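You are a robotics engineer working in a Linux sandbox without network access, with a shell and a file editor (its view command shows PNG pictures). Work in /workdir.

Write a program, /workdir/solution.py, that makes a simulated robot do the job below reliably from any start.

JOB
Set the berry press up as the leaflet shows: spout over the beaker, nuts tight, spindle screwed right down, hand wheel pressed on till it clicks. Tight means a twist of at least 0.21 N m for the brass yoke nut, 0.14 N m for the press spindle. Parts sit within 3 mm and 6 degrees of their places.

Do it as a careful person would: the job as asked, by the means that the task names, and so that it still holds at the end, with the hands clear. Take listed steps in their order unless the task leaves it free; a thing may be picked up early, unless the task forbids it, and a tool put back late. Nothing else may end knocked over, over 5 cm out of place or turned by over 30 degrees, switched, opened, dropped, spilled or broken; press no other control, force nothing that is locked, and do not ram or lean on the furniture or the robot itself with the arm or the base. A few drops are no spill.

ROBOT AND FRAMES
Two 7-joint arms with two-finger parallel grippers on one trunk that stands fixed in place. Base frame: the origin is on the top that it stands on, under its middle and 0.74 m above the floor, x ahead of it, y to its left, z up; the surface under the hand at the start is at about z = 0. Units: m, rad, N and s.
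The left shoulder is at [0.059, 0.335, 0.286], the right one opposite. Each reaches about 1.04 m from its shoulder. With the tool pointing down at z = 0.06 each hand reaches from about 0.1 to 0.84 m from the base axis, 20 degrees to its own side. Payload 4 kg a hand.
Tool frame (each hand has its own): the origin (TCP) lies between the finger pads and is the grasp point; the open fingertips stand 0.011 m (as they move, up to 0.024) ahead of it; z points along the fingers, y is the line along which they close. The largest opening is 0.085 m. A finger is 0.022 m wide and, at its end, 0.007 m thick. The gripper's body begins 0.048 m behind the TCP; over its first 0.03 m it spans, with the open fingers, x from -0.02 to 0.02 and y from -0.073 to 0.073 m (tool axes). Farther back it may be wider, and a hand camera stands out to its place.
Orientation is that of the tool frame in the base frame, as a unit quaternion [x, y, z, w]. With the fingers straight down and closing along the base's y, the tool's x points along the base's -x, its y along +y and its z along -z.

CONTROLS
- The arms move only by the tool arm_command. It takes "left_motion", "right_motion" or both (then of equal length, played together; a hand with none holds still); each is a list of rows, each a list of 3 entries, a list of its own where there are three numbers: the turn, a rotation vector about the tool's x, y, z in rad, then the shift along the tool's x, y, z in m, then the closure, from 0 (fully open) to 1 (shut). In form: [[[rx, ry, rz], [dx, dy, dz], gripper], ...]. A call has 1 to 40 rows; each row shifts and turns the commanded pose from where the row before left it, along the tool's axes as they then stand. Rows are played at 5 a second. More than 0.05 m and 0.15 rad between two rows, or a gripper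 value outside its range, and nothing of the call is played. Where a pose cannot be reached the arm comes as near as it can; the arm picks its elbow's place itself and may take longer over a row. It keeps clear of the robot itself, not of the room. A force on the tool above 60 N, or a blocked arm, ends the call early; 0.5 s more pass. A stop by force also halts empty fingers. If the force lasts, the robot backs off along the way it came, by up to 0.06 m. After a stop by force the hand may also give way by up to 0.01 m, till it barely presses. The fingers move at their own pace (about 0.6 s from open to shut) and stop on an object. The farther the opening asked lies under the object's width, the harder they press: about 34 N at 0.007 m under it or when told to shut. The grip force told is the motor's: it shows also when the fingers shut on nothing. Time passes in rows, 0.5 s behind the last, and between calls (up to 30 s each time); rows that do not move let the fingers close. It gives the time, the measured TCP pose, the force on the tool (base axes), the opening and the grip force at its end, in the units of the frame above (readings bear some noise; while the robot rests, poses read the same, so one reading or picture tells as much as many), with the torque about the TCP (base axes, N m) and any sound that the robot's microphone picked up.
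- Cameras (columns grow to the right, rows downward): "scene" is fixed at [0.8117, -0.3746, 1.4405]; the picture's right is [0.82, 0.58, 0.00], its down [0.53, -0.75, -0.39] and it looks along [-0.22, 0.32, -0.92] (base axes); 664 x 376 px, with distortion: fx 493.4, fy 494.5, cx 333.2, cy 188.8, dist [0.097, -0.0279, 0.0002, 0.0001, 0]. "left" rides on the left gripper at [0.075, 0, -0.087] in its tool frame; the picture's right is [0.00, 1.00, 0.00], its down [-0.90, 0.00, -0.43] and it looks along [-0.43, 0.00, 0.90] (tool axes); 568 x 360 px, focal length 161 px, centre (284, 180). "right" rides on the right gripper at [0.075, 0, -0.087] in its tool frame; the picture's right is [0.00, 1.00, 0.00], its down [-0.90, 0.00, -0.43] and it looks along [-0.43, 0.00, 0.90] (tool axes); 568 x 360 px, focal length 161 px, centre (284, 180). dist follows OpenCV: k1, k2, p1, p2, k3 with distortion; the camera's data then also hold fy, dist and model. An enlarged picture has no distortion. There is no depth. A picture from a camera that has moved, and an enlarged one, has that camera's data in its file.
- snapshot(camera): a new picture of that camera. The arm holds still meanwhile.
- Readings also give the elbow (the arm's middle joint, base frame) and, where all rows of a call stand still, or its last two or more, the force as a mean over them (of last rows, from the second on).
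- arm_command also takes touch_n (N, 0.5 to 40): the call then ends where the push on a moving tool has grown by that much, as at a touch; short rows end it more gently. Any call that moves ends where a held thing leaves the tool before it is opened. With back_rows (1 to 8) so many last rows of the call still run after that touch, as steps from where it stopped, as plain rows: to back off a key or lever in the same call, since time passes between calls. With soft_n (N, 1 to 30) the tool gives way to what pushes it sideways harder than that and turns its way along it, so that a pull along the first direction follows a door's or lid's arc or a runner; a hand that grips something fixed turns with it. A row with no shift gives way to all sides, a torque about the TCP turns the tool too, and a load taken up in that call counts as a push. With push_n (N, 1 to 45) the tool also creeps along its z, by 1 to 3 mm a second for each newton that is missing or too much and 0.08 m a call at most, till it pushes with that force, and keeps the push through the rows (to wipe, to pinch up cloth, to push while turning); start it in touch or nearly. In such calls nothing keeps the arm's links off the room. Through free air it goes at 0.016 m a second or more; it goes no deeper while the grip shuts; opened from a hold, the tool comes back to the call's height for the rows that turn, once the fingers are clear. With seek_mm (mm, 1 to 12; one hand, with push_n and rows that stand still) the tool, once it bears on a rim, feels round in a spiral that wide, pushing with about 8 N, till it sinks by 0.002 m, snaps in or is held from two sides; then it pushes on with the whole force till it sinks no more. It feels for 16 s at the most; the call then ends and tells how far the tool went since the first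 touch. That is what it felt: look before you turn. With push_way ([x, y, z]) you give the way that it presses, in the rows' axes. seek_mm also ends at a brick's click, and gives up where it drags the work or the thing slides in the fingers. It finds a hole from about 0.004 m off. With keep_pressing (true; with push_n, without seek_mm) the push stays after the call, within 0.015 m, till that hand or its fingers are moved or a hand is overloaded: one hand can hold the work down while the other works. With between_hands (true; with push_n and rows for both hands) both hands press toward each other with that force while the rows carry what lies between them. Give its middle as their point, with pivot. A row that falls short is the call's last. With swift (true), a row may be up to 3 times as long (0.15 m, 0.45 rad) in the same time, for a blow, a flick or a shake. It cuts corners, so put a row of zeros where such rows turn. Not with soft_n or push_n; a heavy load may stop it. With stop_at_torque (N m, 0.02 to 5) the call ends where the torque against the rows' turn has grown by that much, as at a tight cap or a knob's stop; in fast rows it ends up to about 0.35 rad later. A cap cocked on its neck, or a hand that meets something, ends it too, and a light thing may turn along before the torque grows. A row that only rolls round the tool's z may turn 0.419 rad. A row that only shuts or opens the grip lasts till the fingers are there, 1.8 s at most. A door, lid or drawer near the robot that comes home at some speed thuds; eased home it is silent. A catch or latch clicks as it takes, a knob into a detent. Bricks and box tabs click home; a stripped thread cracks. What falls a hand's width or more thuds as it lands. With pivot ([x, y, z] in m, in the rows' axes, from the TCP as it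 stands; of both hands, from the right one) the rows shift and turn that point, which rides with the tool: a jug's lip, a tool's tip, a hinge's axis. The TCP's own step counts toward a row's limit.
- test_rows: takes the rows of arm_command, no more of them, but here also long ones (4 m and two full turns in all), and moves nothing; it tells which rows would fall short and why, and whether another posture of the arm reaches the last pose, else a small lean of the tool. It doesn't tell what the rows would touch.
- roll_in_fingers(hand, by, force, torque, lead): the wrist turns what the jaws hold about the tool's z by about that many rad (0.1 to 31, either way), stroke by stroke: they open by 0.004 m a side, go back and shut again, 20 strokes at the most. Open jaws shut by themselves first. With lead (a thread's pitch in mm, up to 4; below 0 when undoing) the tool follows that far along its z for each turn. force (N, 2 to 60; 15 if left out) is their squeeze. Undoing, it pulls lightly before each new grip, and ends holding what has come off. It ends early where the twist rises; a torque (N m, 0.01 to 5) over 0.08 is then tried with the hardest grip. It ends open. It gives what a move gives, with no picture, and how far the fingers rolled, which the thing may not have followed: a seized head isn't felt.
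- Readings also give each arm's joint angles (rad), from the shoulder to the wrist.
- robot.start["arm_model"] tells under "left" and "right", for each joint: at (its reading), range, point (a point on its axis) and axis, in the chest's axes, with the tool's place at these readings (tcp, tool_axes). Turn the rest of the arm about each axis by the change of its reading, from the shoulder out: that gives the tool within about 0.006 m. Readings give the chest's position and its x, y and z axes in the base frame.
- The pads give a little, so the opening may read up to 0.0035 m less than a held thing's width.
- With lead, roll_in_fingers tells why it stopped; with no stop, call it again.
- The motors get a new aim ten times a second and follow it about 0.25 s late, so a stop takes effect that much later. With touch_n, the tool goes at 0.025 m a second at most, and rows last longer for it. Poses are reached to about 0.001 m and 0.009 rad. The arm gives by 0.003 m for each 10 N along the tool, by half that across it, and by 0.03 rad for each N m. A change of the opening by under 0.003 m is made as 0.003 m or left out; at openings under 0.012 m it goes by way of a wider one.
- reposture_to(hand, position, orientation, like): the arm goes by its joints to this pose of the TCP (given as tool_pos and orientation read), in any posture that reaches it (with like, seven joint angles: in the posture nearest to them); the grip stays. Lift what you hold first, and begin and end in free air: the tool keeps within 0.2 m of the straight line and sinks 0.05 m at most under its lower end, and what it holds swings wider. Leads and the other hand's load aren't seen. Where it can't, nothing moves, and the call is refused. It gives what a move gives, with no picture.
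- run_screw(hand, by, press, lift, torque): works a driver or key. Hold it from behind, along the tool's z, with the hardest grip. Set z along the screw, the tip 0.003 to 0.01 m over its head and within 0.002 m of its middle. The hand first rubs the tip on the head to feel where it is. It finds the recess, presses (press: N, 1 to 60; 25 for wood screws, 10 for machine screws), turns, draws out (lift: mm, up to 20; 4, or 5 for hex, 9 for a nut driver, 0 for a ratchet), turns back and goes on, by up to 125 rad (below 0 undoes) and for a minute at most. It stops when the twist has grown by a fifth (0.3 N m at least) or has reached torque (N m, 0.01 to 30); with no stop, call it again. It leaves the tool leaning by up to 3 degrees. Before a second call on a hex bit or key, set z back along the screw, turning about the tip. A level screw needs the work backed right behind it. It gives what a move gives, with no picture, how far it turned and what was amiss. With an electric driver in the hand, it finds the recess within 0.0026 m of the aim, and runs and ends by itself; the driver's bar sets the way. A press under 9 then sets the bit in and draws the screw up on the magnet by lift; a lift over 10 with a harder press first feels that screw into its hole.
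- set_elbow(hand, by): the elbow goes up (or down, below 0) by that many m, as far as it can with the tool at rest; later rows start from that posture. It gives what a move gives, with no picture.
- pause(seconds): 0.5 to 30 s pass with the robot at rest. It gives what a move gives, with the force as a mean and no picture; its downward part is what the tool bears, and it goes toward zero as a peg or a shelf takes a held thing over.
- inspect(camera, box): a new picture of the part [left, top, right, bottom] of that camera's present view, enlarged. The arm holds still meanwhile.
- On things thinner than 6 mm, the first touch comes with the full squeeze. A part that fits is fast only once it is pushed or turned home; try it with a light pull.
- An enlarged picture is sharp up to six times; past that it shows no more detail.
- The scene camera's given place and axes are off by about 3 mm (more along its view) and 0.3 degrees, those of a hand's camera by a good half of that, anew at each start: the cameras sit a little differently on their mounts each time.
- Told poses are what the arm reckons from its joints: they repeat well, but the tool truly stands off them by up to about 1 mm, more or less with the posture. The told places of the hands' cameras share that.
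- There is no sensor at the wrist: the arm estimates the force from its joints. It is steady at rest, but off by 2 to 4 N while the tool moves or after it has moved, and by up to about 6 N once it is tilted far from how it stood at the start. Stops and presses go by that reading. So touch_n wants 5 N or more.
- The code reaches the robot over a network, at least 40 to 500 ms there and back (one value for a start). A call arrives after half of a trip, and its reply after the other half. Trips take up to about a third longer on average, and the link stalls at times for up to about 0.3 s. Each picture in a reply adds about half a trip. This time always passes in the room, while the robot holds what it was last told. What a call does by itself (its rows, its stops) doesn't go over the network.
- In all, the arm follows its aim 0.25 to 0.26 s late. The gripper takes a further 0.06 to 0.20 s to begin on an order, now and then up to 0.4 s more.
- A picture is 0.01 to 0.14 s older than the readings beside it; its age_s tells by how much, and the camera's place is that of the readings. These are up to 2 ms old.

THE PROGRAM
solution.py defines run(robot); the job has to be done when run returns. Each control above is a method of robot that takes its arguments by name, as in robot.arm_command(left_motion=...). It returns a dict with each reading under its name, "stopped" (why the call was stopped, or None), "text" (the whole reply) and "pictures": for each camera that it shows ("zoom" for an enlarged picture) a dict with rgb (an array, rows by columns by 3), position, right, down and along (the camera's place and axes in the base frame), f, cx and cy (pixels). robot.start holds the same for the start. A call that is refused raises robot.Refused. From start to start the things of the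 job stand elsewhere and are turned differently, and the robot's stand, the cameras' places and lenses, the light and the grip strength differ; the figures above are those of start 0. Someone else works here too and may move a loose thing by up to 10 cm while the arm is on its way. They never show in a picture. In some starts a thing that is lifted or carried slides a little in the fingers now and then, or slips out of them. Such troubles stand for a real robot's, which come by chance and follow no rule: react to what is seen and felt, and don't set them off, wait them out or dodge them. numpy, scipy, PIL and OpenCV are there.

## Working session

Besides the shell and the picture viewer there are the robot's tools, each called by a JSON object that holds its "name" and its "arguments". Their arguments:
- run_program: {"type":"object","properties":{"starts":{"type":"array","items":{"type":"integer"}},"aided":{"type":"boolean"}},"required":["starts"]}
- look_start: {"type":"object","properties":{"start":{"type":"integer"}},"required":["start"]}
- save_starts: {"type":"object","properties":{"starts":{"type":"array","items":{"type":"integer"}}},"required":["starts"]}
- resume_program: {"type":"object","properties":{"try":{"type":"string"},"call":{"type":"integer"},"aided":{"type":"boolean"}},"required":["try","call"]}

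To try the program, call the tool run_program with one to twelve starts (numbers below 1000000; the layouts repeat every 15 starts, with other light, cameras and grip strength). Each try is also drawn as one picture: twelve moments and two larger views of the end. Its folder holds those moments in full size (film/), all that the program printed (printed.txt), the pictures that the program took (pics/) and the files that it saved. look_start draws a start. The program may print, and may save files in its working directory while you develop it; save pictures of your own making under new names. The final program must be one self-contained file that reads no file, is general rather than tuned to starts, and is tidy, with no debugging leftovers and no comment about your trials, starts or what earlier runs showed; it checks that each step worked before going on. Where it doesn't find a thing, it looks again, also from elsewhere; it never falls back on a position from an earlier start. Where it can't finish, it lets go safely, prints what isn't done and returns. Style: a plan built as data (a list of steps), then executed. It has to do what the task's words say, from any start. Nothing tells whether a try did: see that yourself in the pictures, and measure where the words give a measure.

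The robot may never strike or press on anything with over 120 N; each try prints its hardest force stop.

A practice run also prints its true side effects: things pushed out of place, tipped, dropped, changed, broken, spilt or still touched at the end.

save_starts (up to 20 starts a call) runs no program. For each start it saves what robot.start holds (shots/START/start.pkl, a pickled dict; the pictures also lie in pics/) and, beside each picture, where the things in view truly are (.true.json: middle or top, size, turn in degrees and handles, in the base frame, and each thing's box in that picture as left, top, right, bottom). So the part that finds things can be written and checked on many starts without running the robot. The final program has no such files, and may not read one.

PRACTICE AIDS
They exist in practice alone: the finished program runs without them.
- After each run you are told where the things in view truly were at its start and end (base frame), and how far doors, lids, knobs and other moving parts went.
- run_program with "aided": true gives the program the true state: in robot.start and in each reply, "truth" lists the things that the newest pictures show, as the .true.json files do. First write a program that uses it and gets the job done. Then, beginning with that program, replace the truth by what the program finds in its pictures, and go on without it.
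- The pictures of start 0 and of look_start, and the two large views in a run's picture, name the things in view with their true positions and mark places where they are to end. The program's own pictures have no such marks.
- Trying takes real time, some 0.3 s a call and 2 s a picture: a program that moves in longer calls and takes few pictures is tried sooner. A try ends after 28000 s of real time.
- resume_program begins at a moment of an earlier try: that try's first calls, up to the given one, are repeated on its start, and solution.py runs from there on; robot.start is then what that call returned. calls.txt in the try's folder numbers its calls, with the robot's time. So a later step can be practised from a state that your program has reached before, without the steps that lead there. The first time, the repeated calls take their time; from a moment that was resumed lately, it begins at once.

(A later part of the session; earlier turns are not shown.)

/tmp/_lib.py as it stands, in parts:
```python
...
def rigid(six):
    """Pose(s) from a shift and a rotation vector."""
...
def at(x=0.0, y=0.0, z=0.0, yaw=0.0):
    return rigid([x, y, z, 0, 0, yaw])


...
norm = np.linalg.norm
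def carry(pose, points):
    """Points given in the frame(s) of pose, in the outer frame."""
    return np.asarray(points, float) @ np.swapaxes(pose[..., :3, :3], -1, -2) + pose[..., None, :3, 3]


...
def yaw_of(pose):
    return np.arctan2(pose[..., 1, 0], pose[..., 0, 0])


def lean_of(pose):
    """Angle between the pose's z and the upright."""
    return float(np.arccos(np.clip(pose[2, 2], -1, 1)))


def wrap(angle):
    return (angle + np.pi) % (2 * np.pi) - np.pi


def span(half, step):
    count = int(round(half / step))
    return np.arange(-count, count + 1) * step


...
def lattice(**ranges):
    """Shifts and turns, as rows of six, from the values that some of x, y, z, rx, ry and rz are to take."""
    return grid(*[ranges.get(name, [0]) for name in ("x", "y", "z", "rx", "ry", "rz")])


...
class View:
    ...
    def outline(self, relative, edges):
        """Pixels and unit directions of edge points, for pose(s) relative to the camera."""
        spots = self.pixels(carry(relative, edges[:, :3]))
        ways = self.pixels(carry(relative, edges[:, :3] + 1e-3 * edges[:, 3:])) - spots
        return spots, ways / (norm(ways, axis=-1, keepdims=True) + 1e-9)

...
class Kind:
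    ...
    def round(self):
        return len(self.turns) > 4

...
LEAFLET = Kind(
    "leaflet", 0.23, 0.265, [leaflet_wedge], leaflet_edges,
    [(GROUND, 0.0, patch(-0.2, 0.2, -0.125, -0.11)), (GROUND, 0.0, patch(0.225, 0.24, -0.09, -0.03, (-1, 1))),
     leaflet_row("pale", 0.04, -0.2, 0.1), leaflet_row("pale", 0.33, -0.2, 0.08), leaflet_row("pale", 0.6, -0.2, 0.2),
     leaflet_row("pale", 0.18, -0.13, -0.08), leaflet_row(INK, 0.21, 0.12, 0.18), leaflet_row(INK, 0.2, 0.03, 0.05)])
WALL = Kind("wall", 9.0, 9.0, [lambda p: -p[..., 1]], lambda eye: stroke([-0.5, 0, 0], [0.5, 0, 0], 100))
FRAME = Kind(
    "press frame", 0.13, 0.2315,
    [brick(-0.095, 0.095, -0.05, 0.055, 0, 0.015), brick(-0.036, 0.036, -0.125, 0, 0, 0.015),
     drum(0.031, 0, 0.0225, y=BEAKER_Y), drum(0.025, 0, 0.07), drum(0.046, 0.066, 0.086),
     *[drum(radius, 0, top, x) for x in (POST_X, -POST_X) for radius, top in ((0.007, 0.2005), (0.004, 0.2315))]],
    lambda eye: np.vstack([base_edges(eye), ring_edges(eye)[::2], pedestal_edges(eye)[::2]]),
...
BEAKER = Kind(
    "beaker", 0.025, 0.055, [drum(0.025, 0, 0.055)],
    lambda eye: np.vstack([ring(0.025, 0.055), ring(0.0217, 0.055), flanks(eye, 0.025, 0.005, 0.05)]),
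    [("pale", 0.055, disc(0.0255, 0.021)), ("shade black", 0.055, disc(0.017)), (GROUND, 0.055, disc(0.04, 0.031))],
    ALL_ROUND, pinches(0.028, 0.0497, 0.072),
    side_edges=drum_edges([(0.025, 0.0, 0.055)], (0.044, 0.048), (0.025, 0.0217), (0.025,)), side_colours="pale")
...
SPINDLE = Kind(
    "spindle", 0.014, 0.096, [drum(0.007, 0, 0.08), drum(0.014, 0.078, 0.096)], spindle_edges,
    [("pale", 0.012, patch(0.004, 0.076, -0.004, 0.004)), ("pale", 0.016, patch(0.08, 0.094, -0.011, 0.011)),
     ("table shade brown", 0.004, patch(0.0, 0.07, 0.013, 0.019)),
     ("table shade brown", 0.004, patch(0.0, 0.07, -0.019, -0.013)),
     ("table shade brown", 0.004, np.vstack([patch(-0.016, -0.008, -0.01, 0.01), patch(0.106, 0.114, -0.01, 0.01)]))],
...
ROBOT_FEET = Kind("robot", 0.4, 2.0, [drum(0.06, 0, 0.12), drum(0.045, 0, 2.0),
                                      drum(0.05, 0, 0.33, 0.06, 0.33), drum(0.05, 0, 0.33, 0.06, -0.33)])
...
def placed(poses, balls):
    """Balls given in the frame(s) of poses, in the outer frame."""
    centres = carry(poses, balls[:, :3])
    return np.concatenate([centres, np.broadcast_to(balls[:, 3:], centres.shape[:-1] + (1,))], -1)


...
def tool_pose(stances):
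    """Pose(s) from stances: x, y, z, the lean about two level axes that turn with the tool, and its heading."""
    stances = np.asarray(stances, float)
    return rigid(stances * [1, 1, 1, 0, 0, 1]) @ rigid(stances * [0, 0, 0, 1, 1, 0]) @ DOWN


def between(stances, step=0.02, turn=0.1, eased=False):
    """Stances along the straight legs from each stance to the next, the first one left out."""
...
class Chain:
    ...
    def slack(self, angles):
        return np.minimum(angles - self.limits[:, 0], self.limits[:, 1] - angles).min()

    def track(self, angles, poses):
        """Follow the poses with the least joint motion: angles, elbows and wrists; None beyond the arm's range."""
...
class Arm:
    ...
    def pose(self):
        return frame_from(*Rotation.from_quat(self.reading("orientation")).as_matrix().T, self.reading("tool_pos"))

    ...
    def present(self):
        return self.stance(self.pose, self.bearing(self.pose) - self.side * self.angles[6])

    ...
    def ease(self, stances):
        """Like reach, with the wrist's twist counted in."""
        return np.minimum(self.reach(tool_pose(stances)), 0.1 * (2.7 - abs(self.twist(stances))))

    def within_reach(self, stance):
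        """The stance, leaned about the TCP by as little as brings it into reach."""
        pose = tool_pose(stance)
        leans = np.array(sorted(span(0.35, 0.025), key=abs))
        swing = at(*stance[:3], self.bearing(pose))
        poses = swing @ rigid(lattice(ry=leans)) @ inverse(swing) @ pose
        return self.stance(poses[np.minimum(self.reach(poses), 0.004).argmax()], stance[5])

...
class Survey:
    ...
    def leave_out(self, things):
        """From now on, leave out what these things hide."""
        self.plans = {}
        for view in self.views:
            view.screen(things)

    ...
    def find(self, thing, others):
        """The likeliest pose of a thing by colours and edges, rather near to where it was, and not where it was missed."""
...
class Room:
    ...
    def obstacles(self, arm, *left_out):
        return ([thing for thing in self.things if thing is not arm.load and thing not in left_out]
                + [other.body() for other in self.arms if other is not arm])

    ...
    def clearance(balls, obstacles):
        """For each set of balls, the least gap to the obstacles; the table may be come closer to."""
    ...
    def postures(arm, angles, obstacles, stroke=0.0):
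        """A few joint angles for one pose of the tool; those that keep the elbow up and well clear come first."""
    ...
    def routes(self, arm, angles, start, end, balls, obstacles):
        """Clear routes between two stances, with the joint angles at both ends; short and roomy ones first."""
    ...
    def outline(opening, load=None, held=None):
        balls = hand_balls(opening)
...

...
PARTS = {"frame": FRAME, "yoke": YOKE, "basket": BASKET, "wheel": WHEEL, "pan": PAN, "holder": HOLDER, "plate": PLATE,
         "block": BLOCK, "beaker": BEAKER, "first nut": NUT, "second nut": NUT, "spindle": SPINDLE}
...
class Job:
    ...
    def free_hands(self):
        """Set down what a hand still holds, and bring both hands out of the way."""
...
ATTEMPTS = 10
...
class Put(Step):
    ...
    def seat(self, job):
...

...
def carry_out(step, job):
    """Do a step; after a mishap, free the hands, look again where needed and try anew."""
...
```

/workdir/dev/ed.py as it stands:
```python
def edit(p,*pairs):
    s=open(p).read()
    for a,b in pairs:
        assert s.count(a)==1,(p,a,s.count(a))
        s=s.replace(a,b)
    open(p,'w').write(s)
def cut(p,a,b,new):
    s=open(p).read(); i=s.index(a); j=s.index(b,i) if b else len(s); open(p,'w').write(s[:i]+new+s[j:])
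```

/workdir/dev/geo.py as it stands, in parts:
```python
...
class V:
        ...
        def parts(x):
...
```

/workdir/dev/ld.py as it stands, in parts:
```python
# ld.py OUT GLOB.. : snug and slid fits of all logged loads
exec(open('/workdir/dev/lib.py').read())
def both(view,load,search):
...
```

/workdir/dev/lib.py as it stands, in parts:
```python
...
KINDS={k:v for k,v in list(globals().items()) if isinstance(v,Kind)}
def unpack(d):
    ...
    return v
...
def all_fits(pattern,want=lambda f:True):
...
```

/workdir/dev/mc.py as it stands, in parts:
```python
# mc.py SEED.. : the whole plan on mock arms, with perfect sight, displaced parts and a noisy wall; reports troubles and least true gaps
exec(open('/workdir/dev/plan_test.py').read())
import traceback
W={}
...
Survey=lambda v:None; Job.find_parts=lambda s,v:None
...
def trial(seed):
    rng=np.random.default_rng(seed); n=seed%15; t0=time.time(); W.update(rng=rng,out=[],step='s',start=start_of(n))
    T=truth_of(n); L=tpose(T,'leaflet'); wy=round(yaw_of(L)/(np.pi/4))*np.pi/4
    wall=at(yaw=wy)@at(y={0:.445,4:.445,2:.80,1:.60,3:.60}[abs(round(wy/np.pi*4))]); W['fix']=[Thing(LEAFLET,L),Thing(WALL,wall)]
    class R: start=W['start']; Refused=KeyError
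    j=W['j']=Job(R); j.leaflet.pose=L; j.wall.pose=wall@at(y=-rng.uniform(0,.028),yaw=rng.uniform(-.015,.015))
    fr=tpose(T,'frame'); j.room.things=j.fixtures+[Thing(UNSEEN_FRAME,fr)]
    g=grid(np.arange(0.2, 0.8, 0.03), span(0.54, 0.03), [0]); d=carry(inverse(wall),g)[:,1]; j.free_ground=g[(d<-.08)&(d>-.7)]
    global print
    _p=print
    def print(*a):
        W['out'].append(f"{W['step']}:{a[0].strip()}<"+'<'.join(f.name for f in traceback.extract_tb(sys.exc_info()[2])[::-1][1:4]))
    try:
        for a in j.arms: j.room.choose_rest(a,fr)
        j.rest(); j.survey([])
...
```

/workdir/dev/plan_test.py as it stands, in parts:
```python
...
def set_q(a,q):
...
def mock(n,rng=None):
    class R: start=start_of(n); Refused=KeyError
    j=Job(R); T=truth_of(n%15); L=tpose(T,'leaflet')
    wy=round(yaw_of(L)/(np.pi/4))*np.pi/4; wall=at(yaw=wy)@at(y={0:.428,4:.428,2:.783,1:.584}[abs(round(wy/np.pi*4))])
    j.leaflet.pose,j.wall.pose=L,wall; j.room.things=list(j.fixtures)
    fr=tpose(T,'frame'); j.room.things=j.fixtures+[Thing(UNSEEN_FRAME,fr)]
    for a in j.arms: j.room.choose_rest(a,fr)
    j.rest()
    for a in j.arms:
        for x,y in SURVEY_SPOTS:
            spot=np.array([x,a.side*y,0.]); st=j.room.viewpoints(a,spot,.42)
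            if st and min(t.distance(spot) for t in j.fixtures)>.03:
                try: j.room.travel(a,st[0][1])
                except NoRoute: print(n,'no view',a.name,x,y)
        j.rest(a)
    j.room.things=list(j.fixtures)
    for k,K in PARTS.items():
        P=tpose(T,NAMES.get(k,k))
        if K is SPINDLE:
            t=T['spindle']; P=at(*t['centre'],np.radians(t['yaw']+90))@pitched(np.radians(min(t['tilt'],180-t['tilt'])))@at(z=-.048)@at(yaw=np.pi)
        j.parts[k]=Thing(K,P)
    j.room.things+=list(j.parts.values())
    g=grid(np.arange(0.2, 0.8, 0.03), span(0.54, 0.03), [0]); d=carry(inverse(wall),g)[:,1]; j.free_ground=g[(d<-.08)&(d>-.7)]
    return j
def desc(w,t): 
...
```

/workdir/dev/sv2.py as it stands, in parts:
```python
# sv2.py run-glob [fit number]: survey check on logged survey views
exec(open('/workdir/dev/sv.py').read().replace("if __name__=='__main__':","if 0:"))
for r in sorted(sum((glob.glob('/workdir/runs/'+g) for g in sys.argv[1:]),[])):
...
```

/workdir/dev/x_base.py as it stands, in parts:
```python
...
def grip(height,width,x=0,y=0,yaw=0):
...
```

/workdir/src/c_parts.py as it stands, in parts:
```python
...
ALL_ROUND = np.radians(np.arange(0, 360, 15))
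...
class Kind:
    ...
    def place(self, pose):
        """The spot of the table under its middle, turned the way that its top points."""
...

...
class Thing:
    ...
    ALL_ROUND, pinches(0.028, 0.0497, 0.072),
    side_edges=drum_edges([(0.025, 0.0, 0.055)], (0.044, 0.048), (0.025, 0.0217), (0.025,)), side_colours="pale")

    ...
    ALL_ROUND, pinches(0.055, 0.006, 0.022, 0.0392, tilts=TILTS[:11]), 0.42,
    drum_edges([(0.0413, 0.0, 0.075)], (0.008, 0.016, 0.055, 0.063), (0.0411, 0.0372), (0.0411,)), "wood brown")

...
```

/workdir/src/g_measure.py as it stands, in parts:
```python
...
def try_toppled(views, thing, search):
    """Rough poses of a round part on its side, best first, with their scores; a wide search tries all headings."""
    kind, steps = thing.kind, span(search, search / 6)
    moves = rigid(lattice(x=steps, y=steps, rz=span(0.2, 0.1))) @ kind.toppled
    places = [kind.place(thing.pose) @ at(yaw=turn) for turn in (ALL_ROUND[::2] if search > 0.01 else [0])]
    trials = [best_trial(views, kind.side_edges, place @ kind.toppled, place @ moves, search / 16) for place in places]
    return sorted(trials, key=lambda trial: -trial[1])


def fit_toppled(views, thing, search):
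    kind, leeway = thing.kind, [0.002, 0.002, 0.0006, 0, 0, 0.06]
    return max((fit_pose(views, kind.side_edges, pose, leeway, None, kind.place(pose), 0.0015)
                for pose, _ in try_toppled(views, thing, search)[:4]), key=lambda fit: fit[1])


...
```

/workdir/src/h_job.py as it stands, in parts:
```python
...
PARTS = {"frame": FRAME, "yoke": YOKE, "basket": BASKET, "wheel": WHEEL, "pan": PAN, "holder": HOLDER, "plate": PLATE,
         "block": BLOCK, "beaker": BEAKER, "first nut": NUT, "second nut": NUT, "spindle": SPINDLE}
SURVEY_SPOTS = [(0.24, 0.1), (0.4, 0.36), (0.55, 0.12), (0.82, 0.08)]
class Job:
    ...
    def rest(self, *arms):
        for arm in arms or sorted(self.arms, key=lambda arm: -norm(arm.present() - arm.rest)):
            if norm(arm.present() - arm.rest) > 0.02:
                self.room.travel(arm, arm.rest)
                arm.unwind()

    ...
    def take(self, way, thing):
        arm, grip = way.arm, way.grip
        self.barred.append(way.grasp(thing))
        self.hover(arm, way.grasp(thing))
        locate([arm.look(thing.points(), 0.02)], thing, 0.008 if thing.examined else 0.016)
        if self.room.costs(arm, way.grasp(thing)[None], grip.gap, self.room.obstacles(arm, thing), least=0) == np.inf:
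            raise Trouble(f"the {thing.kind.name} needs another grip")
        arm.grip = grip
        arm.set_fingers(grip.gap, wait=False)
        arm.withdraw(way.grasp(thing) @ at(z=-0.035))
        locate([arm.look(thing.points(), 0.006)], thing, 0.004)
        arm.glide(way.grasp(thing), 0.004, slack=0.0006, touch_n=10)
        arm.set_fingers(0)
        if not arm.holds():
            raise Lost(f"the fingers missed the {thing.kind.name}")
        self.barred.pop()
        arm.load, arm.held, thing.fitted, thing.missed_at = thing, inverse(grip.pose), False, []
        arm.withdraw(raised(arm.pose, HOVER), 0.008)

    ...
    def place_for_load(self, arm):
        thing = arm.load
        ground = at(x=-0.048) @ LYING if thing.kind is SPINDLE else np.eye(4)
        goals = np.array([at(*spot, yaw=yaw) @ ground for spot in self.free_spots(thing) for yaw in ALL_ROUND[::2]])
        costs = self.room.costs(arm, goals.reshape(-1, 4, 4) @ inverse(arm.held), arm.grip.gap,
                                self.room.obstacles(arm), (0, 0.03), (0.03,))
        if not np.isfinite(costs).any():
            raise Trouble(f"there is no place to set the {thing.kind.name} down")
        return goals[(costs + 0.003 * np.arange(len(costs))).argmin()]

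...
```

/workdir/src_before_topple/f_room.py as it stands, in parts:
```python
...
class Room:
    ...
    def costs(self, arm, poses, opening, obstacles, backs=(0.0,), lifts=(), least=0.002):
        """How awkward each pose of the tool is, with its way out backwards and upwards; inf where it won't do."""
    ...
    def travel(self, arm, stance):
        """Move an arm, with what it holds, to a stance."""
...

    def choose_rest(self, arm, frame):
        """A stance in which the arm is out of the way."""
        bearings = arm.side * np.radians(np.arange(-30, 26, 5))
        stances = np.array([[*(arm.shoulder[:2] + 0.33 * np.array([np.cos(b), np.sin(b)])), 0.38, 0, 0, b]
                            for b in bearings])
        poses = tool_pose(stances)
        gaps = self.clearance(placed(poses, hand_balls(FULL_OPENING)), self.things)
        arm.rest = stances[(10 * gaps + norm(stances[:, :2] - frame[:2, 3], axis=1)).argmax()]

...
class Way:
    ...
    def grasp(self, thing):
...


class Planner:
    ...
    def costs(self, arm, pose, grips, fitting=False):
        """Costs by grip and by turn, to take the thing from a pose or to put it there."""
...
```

View /tmp/m.png

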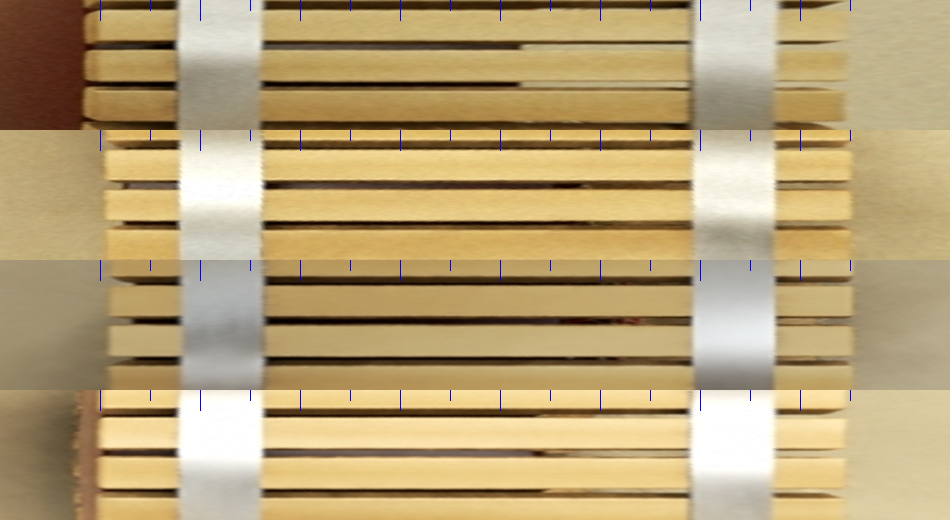

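```bash
cd /workdir && sed -n 40,80p dev/plan_test.py; cat dev/mc.py; cat > /tmp/b.py <<'E'
src=open('/workdir/dev/plan_test.py').read().split("if __name__")[0]
exec(src[:src.index("    return j")+12])
st=pickle.load(open('runs/040_start47/state0.pkl','rb'))
j=mock(2)
for k,v in st['parts'].items(): j.parts[k].pose=v[0]
j.leaflet.pose,j.wall.pose=st['fixtures'][1][1],st['fixtures'][2][1]
for a,v in zip(j.arms,st['arms']): a.rest=v[1]
j.parts['beaker'].pose=at(.53,.271,0,np.radians(150))@BEAKER.toppled
a=j.arms[0]; set_q(a,np.array([-0.83,1.04,-0.24,2.44,1.13,-0.96,0.09])); a.readings['left_opening']=.06; a.closure=.3
print(a.present(),a.rest,a.chain.limits, a.ease(a.present()), a.chain.slack(a.angles))
balls=j.room.outline(.06); obs=j.room.obstacles(a)
print(j.room.clearance(placed(a.pose,balls),obs))
print(len(list(itertools.islice(j.room.routes(a,a.angles,a.present(),a.rest,balls,obs),12))))
s=a.present(); up=a.within_reach(np.r_[s[:2],.22,s[3:]])
for way in ([s,a.rest],[s,up,a.rest],[s,up],[s,np.r_[s[:2],.16,0,0,s[5]],a.rest]):
    path=np.vstack([way[0],between(way,.015,.12)]); P=tool_pose(path)
    print(a.ease(path).min().round(3),j.room.clearance(placed(P,balls),obs).min().round(3),[ (a.chain.track(q,P) is not None) for q in j.room.postures(a,a.angles,obs)])
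E
python3 /tmp/b.py 2>&1 | tail -20
```

```text
    return j
def desc(w,t): 
    g=w.arm.stance(w.grasp(t)); s=w.arm.stance(w.goal@w.grip.pose)
    return f"{w.arm.name[0].upper()}{np.degrees(norm(g[3:5])):.0f}/{np.degrees(norm(s[3:5])):.0f}({w.cost:.1f})"
def test(j,tag):
    t0=time.time(); out=f'{tag:>2} '
    for st in PLAN:
        t=j.parts[st.part]
        if not isinstance(st,Put): continue
        out+=st.part[:3]+':'
        for _ in range(3):
            p=Planner(j.room,t); w=p.direct(st.seat(j),st.drop+.012,[])
            if w: out+=desc(w,t)+' '; break
            w=p.aside(st.seat(j),j.free_spots(t),[])
            if not w: out+='FAIL!!! '; break
            out+=desc(w,t)+'>'; t.pose=w.goal
        t.pose=st.seat(j); t.fitted=True
        if t.kind is SPINDLE: t.pose=raised(t.pose,-.012)
    print(out,f'{time.time()-t0:.0f}s',flush=True)
    if os.environ.get('V'): print(*LOG,sep='\n')
    LOG.clear()
if sys.argv[0].endswith('plan_test.py'):
    for n in map(int,sys.argv[1:]): test(mock(n),n)
def from_state(run,i):
    st=pickle.load(open(f'/workdir/runs/{run}/state{i}.pkl','rb')); n=int(run.split('start')[1])
    class R: start=dict(start_of(n%15),**st['start']); Refused=KeyError
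    j=Job(R); j.fixtures=[Thing(KINDS[k],p) for k,p in st['fixtures']]; j.leaflet,j.wall=j.fixtures[1:]; j.parts={k:Thing(PARTS[k],*v) for k,v in st['parts'].items()}; j.parts['spindle'].beneath=j.parts['holder']
    j.room.things=j.fixtures+list(j.parts.values()); j.free_ground=st['ground']
    for a,v in zip(j.arms,st['arms']): a.lens,a.rest,a.closure=v; set_arm(a,a.rest)
    return j
# mc.py SEED.. : the whole plan on mock arms, with perfect sight, displaced parts and a noisy wall; reports troubles and least true gaps
exec(open('/workdir/dev/plan_test.py').read())
import traceback
W={}
def note(a,P,t):
    TT=W['fix']; g=[W['j'].room.clearance(placed(P,hand_balls(a.opening)),TT).min(),W['j'].room.clearance(link_balls(a.shoulder,*t[1:]),TT).min()]
    if min(g)<.012: W['out'].append(f"near{W['step']}:{g[0]:.3f}/{g[1]:.3f}@{sys._getframe(2).f_code.co_name}")
def fol(a,stances,*_,short=.005,**k):
    P=tool_pose(between([a.present(),*stances])); t=a.chain.track(a.angles,P)
    if t is None: raise Trouble(f'the {a.name} arm fell short {a.angles.round(2)} {a.present().round(2)} {stances[-1].round(2)}')
    set_q(a,t[0][-1]); note(a,P,t)
    if a.load: a.load.pose=a.pose@a.held
def fingers(a,o,wait=True):
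    a.closure=1-o/FULL_OPENING; a.readings[a.name+'_opening']=a.grip.width if (o==0 and a.grip) else o
def sink(a,d,*_,**k): a.glide(raised(a.pose,.003-d)); return True
def roll(a,turn):
    P=np.array([a.pose@at(yaw=t) for t in np.linspace(0,turn,16)]); t=a.chain.track(a.angles,P)
    if t is None: raise Trouble(f'roll limit {a.name} {a.angles} {a.present()}')
    set_q(a,t[0][-1]); note(a,P,t)
def call(a,c,**k):
    if c=='roll_in_fingers':
        roll(a,k['by']); W['k']=W.get('k',0)+1; return {'stopped':'torque' if W['k']%2==0 else None,'fingers rolled':30}
    return W['start']
Arm.follow=fol; Arm.set_fingers=fingers; Arm.sink=sink; Arm.call=call; Arm.look=lambda a,*_:None; Arm.bear_down=lambda a,*_,**k:{'text':'snap'}
locate=lambda *a:None; measure_load=lambda *a:True; fit_standing=fit_seated=lambda v,t,*a,**k:(t.pose,1.)
Survey=lambda v:None; Job.find_parts=lambda s,v:None
def displace(j,t,rng,far):
    for _ in range(200):
        d=rng.uniform(-far,far,2)
        if norm(d)>far: continue
        c=t.pose[:3,3]; P=at(*d)@at(*c,rng.uniform(-.5,.5) if far<.11 else rng.uniform(-3.1,3.1))@at(*-c)@t.pose
        if t.kind is SPINDLE: P=resting((at(*carry(P,[[0,0,.048]])[0,:2],0,np.arctan2(P[1,2],P[0,2])))[None],t.beneath)[0]
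        b=placed(P,t.kind.balls); others=[o for o in j.room.things if o is not t and not(t.kind is FRAME and o.fitted)]
        if min((o.distance(b[:,:3])-b[:,3]).min() for o in others)>.004 and norm(j.free_ground[:,:2]-P[:2,3],axis=1).min()<.1 and P[0,3]<.93: 
            S=P@inverse(t.pose)
            for o in ([o for o in j.parts.values() if o.fitted] if t.kind is FRAME else [t]): o.pose=S@o.pose
            return
def trial(seed):
    rng=np.random.default_rng(seed); n=seed%15; t0=time.time(); W.update(rng=rng,out=[],step='s',start=start_of(n))
    T=truth_of(n); L=tpose(T,'leaflet'); wy=round(yaw_of(L)/(np.pi/4))*np.pi/4
    wall=at(yaw=wy)@at(y={0:.445,4:.445,2:.80,1:.60,3:.60}[abs(round(wy/np.pi*4))]); W['fix']=[Thing(LEAFLET,L),Thing(WALL,wall)]
    class R: start=W['start']; Refused=KeyError
    j=W['j']=Job(R); j.leaflet.pose=L; j.wall.pose=wall@at(y=-rng.uniform(0,.028),yaw=rng.uniform(-.015,.015))
    fr=tpose(T,'frame'); j.room.things=j.fixtures+[Thing(UNSEEN_FRAME,fr)]
    g=grid(np.arange(0.2, 0.8, 0.03), span(0.54, 0.03), [0]); d=carry(inverse(wall),g)[:,1]; j.free_ground=g[(d<-.08)&(d>-.7)]
    global print
    _p=print
    def print(*a):
        W['out'].append(f"{W['step']}:{a[0].strip()}<"+'<'.join(f.name for f in traceback.extract_tb(sys.exc_info()[2])[::-1][1:4]))
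    try:
        for a in j.arms: j.room.choose_rest(a,fr)
        j.rest(); j.survey([])
        for k,K in PARTS.items():
            P=tpose(T,NAMES.get(k,k))
            if K is SPINDLE:
                t=T['spindle']; P=at(*t['centre'],np.radians(t['yaw']+90))@pitched(np.radians(min(t['tilt'],180-t['tilt'])))@at(z=-.048)@at(yaw=np.pi)
            j.parts[k].pose=P
        j.parts['frame'].fitted=True; j.room.things=j.fixtures+list(j.parts.values())
        for i,st in enumerate(PLAN):
            W['step']=i
            if isinstance(st,Put):
                r=rng.uniform(); t=j.parts[st.part]
                if r<.4: displace(j,t,rng,.1 if r<.3 else .3)
                if r>.97: j.free_hands(); displace(j,j.parts['frame'],rng,.1)
                if r<.06: j.free_hands(); j.search_table(t)
            carry_out(st,j)
        j.free_hands()
    except Trouble as e: print('FAILED '+str(e))
    print=_p; out=[]
    for o in W['out']:
        if o not in out: out.append(o)
    print(seed,n,f'{time.time()-t0:.0f}s',*out,flush=True)
if sys.argv[0].endswith('mc.py'):
    for s in map(int,sys.argv[1:]): trial(s)
[ 0.4749  0.3115  0.0585 -0.3624 -0.9955 -0.3447] [0.3581 0.4695 0.38   0.     0.     0.4363] [[-3.0543  3.0543]
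 [-2.1991  2.1991]
 [-3.0543  3.0543]
 [ 0.0349  2.5307]
 [-3.0543  3.0543]
 [-2.042   2.042 ]
 [-3.0543  3.0543]] 0.005088437204246732 0.0907300000000002
0.02719847465322387
0
-0.027 0.027 [False, False, False, False]
-0.006 0.027 [False, False, False, False]
-0.006 0.027 [True, True, True, True]
0.002 0.027 [False, False, False, True]
```

```bash
cd /workdir && cat > /tmp/e.py <<'E'
exec(open('dev/ed.py').read())
edit('src/c_parts.py',
('(0.044, 0.048), (0.025, 0.0217)','(0.043, 0.0479), (0.025, 0.0217)'),
('[(0.0413, 0.0, 0.075)], (0.008, 0.016, 0.055, 0.063), (0.0411, 0.0372), (0.0411,))','[(0.0415, 0.0, 0.075)], (0.008, 0.0162, 0.0591, 0.0674), (0.0411, 0.0372), (0.0411, 0.036))'))
edit('src/f_room.py',
('''    def choose_rest(self''','''    def retire(self, arm):
        """Bring an arm to its rest; where it has no route from here, by way of an upright stance near by."""
        steps = span(0.08, 0.08)
        detours = arm.present() * [1, 1, 0, 0, 0, 1] + lattice(x=steps, y=steps, z=[0.16, 0.3], rz=span(0.6, 0.6))
        for detour in detours[np.argsort(-arm.ease(detours))][::4]:
            with suppress(NoRoute):
                return self.travel(arm, arm.rest)
            with suppress(NoRoute):
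                self.travel(arm, detour)
        self.travel(arm, arm.rest)

    def choose_rest(self'''))
edit('src/h_job.py',
('''                self.room.travel(arm, arm.rest)
''','''                self.room.retire(arm)
'''),
('''        if self.room.costs(arm, way.grasp(thing)[None], grip.gap, self.room.obstacles(arm, thing), least=0) == np.inf:
''','''        cost = self.room.costs(arm, way.grasp(thing)[None], grip.gap, self.room.obstacles(arm, thing), least=0)
        if cost == np.inf or norm(way.grasp(thing) - self.barred[-1]) > 1:
'''),
('(costs + 0.003 * np.arange(len(costs))).argmin()','(costs + 0.003 * np.arange(len(costs)) + self.dice.uniform(0, 0.3, len(costs))).argmin()'))
edit('src/g_measure.py',
('''    """Rough poses of a round part on its side, best first, with their scores; a wide search tries all headings."""''',
 '''    """Rough poses of a round part on its side, best first, with their scores; wider searches try more headings."""'''),
('''for turn in (ALL_ROUND[::2] if search > 0.01 else [0])]''','''for turn in turns]'''),
('''    moves = rigid(lattice(x=steps, y=steps, rz=span(0.2, 0.1))) @ kind.toppled
''','''    turns = ALL_ROUND[::2] if search > 0.01 else (0, np.pi) if search > 0.005 else (0,)
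    moves = rigid(lattice(x=steps, y=steps, rz=span(min(0.2, 15 * search), min(0.1, 7.5 * search)))) @ kind.toppled
'''))
E
python3 /tmp/e.py
cat > /tmp/top.py <<'E'
exec(open('dev/lib.py').read())
import time
def heads(run):
    H={}
    for l in open(f'runs/{run}/log.txt'):
        m=re.search(r'TOPPLE (.*) heading (\S+)',l)
        if m: H[m[1]]=float(m[2])
    return H
pat=sys.argv[1]; want=sys.argv[2:]
for f in all_fits(pat,lambda f:f['tag']=='fit_toppled' and f['kind'] in want and not (f['caller']=='locate' and len(f['views'])>1)):
    K=KINDS[f['kind']]; run=f['id'].split(':')[0].replace('_','_start'); H=heads(run).get(K.name)
    ts=[t for t in f['truth'] if t['name'].split()[-1]==K.name.split()[-1] and t['tilt']>60]
    if not ts or H is None: continue
    c=np.array(ts[0]['centre'])
    if norm(K.place(f['guess'])[:2,3]-c[:2])>.03: continue
    near=norm(f['views'][0].camera[:3,3]-c)
    search=.016 if len(f['views'])>1 else .008 if near>.19 else .004
    g=f['guess'] if search>.01 else at(c[0]+.001,c[1]-.001,0,yaw_of(K.place(f['guess']))+(np.pi if abs(wrap(yaw_of(K.place(f['guess']))-np.radians(H)))>2 else 0))@K.toppled
    t0=time.time(); p,s=fit_toppled(f['views'],Thing(K,g),search); dt=time.time()-t0
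    p2,s2=fit_toppled(f['views'],Thing(K,K.place(p)@at(yaw=np.pi)@K.toppled),.004)
    print(f['id'],K.name,search,'s %.2f flip %.2f'%(s,s2),'err',((carry(p,[[0,0,K.height/2]])[0]-c)*1000).round(1),'head %.0f'%np.degrees(wrap(yaw_of(K.place(p))-np.radians(H))),'%.1fs'%dt)
E
python3 /tmp/top.py '040_*' BASKET BEAKER
```

```text
040_45:11 beaker 0.016 s 0.62 flip 0.47 err [ 0.   0.1 -0.7] head -0 0.2s
040_45:13 beaker 0.008 s 0.76 flip 0.54 err [0.7 0.5 0.3] head -0 0.0s
040_45:14 beaker 0.004 s 0.88 flip 0.66 err [0.2 0.5 0.2] head -0 0.0s
040_45:31 basket 0.016 s 0.64 flip 0.55 err [-0.4 -0.1 -1.1] head 5 0.2s
040_45:33 basket 0.008 s 0.51 flip 0.46 err [ 0.1 -0.2 -0.3] head -175 0.0s
040_45:37 basket 0.016 s 0.64 flip 0.62 err [ 0.1  0.2 -0.3] head 5 0.2s
040_45:39 basket 0.008 s 0.50 flip 0.49 err [ 0.  -0.1 -0.1] head -175 0.0s
040_45:43 basket 0.016 s 0.68 flip 0.65 err [-0.2  0.1 -0.8] head 5 0.2s
040_45:45 basket 0.008 s 0.53 flip 0.52 err [ 0.  -0.3  0.1] head -175 0.0s
040_46:11 beaker 0.016 s 0.70 flip 0.42 err [-0.1 -0.  -1.5] head -1 0.2s
040_46:13 beaker 0.008 s 0.67 flip 0.54 err [ 0.2  0.5 -0.3] head -1 0.0s
040_46:14 beaker 0.004 s 0.76 flip 0.70 err [-0.2  0.8 -0.6] head -1 0.0s
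040_46:31 basket 0.016 s 0.73 flip 0.65 err [ 0.7  0.1 -0.3] head 1 0.2s
040_46:33 basket 0.008 s 0.51 flip 0.49 err [ 2.5 -2.2 -0. ] head 179 0.0s
040_46:34 basket 0.008 s 0.55 flip 0.50 err [ 0.6  2.  -0.4] head -0 0.0s
040_46:38 basket 0.016 s 0.61 flip 0.60 err [ 0.3  0.1 -0.3] head -179 0.2s
040_46:43 basket 0.016 s 0.56 flip 0.51 err [ 0.8 -0.  -0.7] head -179 0.2s
040_48:11 beaker 0.016 s 0.66 flip 0.33 err [ 0.  -0.7 -0.5] head -0 0.1s
040_48:13 beaker 0.008 s 0.64 flip 0.49 err [-0.1 -0.4 -0.1] head 0 0.0s
040_48:14 beaker 0.004 s 0.81 flip 0.62 err [ 0.1 -0.4 -0.1] head -0 0.0s
040_48:44 basket 0.016 s 0.67 flip 0.66 err [-0.2 -0.5 -0.4] head -0 0.2s
040_49:11 beaker 0.016 s 0.75 flip 0.53 err [ 0.2  0.3 -1.2] head 0 0.1s
040_49:13 beaker 0.008 s 0.74 flip 0.45 err [ 0.6  0.9 -0.4] head 0 0.0s
040_49:14 beaker 0.004 s 0.86 flip 0.71 err [ 0.1 -0.1 -0.9] head -0 0.0s
040_49:31 basket 0.016 s 0.64 flip 0.59 err [ 0.8 -0.1 -0. ] head -1 0.2s
040_49:36 basket 0.016 s 0.66 flip 0.66 err [ 0.6 -0.2 -0.2] head -1 0.2s
040_49:41 basket 0.016 s 0.67 flip 0.65 err [0.8 0.1 0.3] head -1 0.2s
040_49:43 basket 0.008 s 0.54 flip 0.53 err [1.6 0.1 0.1] head -1 0.0s
040_50:11 beaker 0.016 s 0.59 flip 0.36 err [-0.8  0.2 -0.6] head 0 0.2s
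040_50:17 beaker 0.016 s 0.65 flip 0.43 err [-0.6  0.1 -0.1] head -0 0.2s
040_50:19 beaker 0.008 s 0.64 flip 0.62 err [-0.6  0.4 -0.5] head -180 0.0s
040_50:20 beaker 0.004 s 0.77 flip 0.71 err [-0.5  0.5  0.3] head 0 0.0s
040_50:37 basket 0.016 s 0.62 flip 0.62 err [0.7 0.8 0.3] head -179 0.2s
040_50:42 basket 0.016 s 0.33 flip 0.53 err [ 2.9  5.8 -0.5] head -179 0.2s
040_50:47 basket 0.016 s 0.57 flip 0.54 err [ 0.1  0.5 -0.4] head -179 0.2s
```

```bash
cd /workdir && cat > /tmp/e.py <<'E'
exec(open('dev/ed.py').read())
edit('src/g_measure.py',
('wider searches try more headings."""','a wide search tries all headings."""'),
('''    turns = ALL_ROUND[::2] if search > 0.01 else (0, np.pi) if search > 0.005 else (0,)
''','''    turns = ALL_ROUND[::2] if search > 0.01 else [0]
'''))
edit('dev/mc.py',
("fit_standing=fit_seated=lambda","fit_standing=fit_seated=fit_fallen=lambda"),
("        b=placed(P,t.kind.balls)","        if far>.11 and t.kind.side_edges and os.environ.get('TOP'): P=at(*P[:2,3],0,rng.uniform(-3.14,3.14))@t.kind.toppled\n        b=placed(P,t.kind.balls)"),
("                if r<.4: displace","                if os.environ.get('TOP') and t.kind.side_edges and r>.6: r=.35\n                if r<.4: displace"),
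("            carry_out(st,j)\n","""            if os.environ.get('TOP'):
                if not isinstance(st,Put): continue
                t=j.parts[st.part]
                if lean_of(t.pose)>1 and t.kind is not SPINDLE:
                    W['out'].append(f'[{i} top {t.kind.place(t.pose)[:2,3].round(2)} {np.degrees(yaw_of(t.kind.place(t.pose))):.0f}]')
                    try: carry_out(st,j)
                    except Trouble: W['out'].append(f'{i}GAVEUP'); j.free_hands()
                t.pose,t.fitted=st.seat(j),True
                continue
            carry_out(st,j)
"""),
("if sys.argv[0].endswith('mc.py'):","if sys.argv[0].endswith('mc.py'):\n    if os.environ.get('TOP'): ATTEMPTS=2"))
E
python3 /tmp/e.py
cat > /tmp/sv.py <<'E'
exec(open('dev/lib.py').read())
for p in sorted(glob.glob(f'runs/{sys.argv[1]}/fit*.pkl')):
    f=pickle.load(open(p,'rb'))
    if f['tag']!='survey': continue
    for t in f['truth']:
        name=t['name'].split()[-1]
        if name not in sys.argv[2:] or t['tilt']<60: continue
        if name=='nut': name='first nut'
        K=PARTS[name]
        S=Survey([unpack(d) for d in f['views']]); fx=[Thing(k,q) for k,q in zip((ROBOT_FEET,LEAFLET,WALL),f['fixtures'])]
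        others=[Thing(PARTS[k],q) for k,q in f['things'].items() if k!=name]
        S.leave_out([fx[1]]+[o for o in others if o.pose[2,3]>.01 or o.kind is FRAME])
        q=S.find(Thing(K,at(*(np.array(t['centre'][:2])+.07)),dropped=True),fx+others)
        c=carry(q,[[0,0,K.height/2]])[0]
        print(p[5:-4],name,t['centre'],'err',((c-t['centre'])*1000).round(0),'lean',np.degrees(lean_of(q)).round(0),'head',np.degrees(yaw_of(K.place(q))).round(0),flush=True)
E
(python3 /tmp/sv.py '040_*' basket; python3 /tmp/sv.py '039_start42' basket) > /tmp/o1.txt 2>&1 &
TOP=1 timeout 500 python3 dev/mc.py $(seq 0 14) 2>&1 | sed 's/<[a-z_<>]*//g' | cut -c1-420; wait; cat /tmp/o1.txt
```

```text
0 0 19s [2 top [ 0.37 -0.24] -135] 2:the basket does not go into its place 2GAVEUP [4 top [ 0.71 -0.03] -159] near4:0.006/0.050@glide 4:the pressure block does not go into its place 4GAVEUP [8 top [0.3  0.14] 155] 8:no hand can bring the nut to its place 8GAVEUP
1 1 1s [6 top [ 0.34 -0.34] -107]
2 2 149s [0 top [0.68 0.32] 119] [2 top [0.29 0.24] -144] 2:the right arm has no free route 2:the right arm has no free route 2GAVEUP 2:FAILED the right arm has no free route
3 3 1s [0 top [ 0.87 -0.21] -8] 0:no hand can look at the beaker 0GAVEUP [8 top [ 0.84 -0.26] 80] 8:no hand can look at the nut 8GAVEUP
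4 4 7s [0 top [ 0.19 -0.04] 174] 0:no hand can bring the beaker to its place 0GAVEUP [2 top [ 0.29 -0.42] -2] [4 top [ 0.3  -0.53] 51]
5 5 8s
6 6 47s [0 top [ 0.28 -0.01] 46] 0:the beaker does not go into its place 0GAVEUP
040_start45/fit029 basket [0.493, -0.237, 0.042] err [-0.  0.  0.] lean 90.0 head 36.0
040_start45/fit035 basket [0.493, -0.237, 0.042] err [-1.  1.  0.] lean 90.0 head -144.0
040_start45/fit041 basket [0.493, -0.237, 0.042] err [ 0. -1.  0.] lean 90.0 head -144.0
040_start46/fit029 basket [0.529, -0.243, 0.042] err [0. 1. 0.] lean 90.0 head -60.0
040_start46/fit036 basket [0.529, -0.243, 0.042] err [ 0. -0.  0.] lean 90.0 head 120.0
040_start46/fit041 basket [0.529, -0.243, 0.042] err [-1. -0.  0.] lean 90.0 head 120.0
040_start48/fit032 basket [0.526, 0.358, 0.042] err [-570. -174.    0.] lean 90.0 head -174.0
040_start48/fit037 basket [0.526, 0.358, 0.042] err [253.  35.   0.] lean 90.0 head -96.0
040_start48/fit042 basket [0.526, 0.358, 0.042] err [-3. -1.  0.] lean 90.0 head 120.0
040_start49/fit029 basket [0.204, -0.115, 0.042] err [ 0. -0.  0.] lean 90.0 head 120.0
040_start49/fit034 basket [0.204, -0.115, 0.042] err [ 0. -0.  0.] lean 90.0 head -60.0
040_start49/fit039 basket [0.204, -0.115, 0.042] err [ 0. -0.  0.] lean 90.0 head -60.0
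040_start50/fit035 basket [0.534, -0.269, 0.042] err [-5. 11. -0.] lean 90.0 head -126.0
040_start50/fit040 basket [0.534, -0.269, 0.042] err [2. 3. 0.] lean 90.0 head 150.0
040_start50/fit045 basket [0.534, -0.269, 0.042] err [2. 3. 0.] lean 90.0 head 150.0
039_start42/fit019 basket [0.373, -0.299, 0.042] err [3. 5. 0.] lean 90.0 head 24.0
039_start42/fit022 basket [0.373, -0.299, 0.042] err [188. 102.   0.] lean 90.0 head 41.0
039_start42/fit026 basket [0.373, -0.299, 0.042] err [188. 114.   0.] lean 90.0 head 49.0
039_start42/fit030 basket [0.373, -0.299, 0.042] err [-3. -1.  0.] lean 90.0 head -66.0
```

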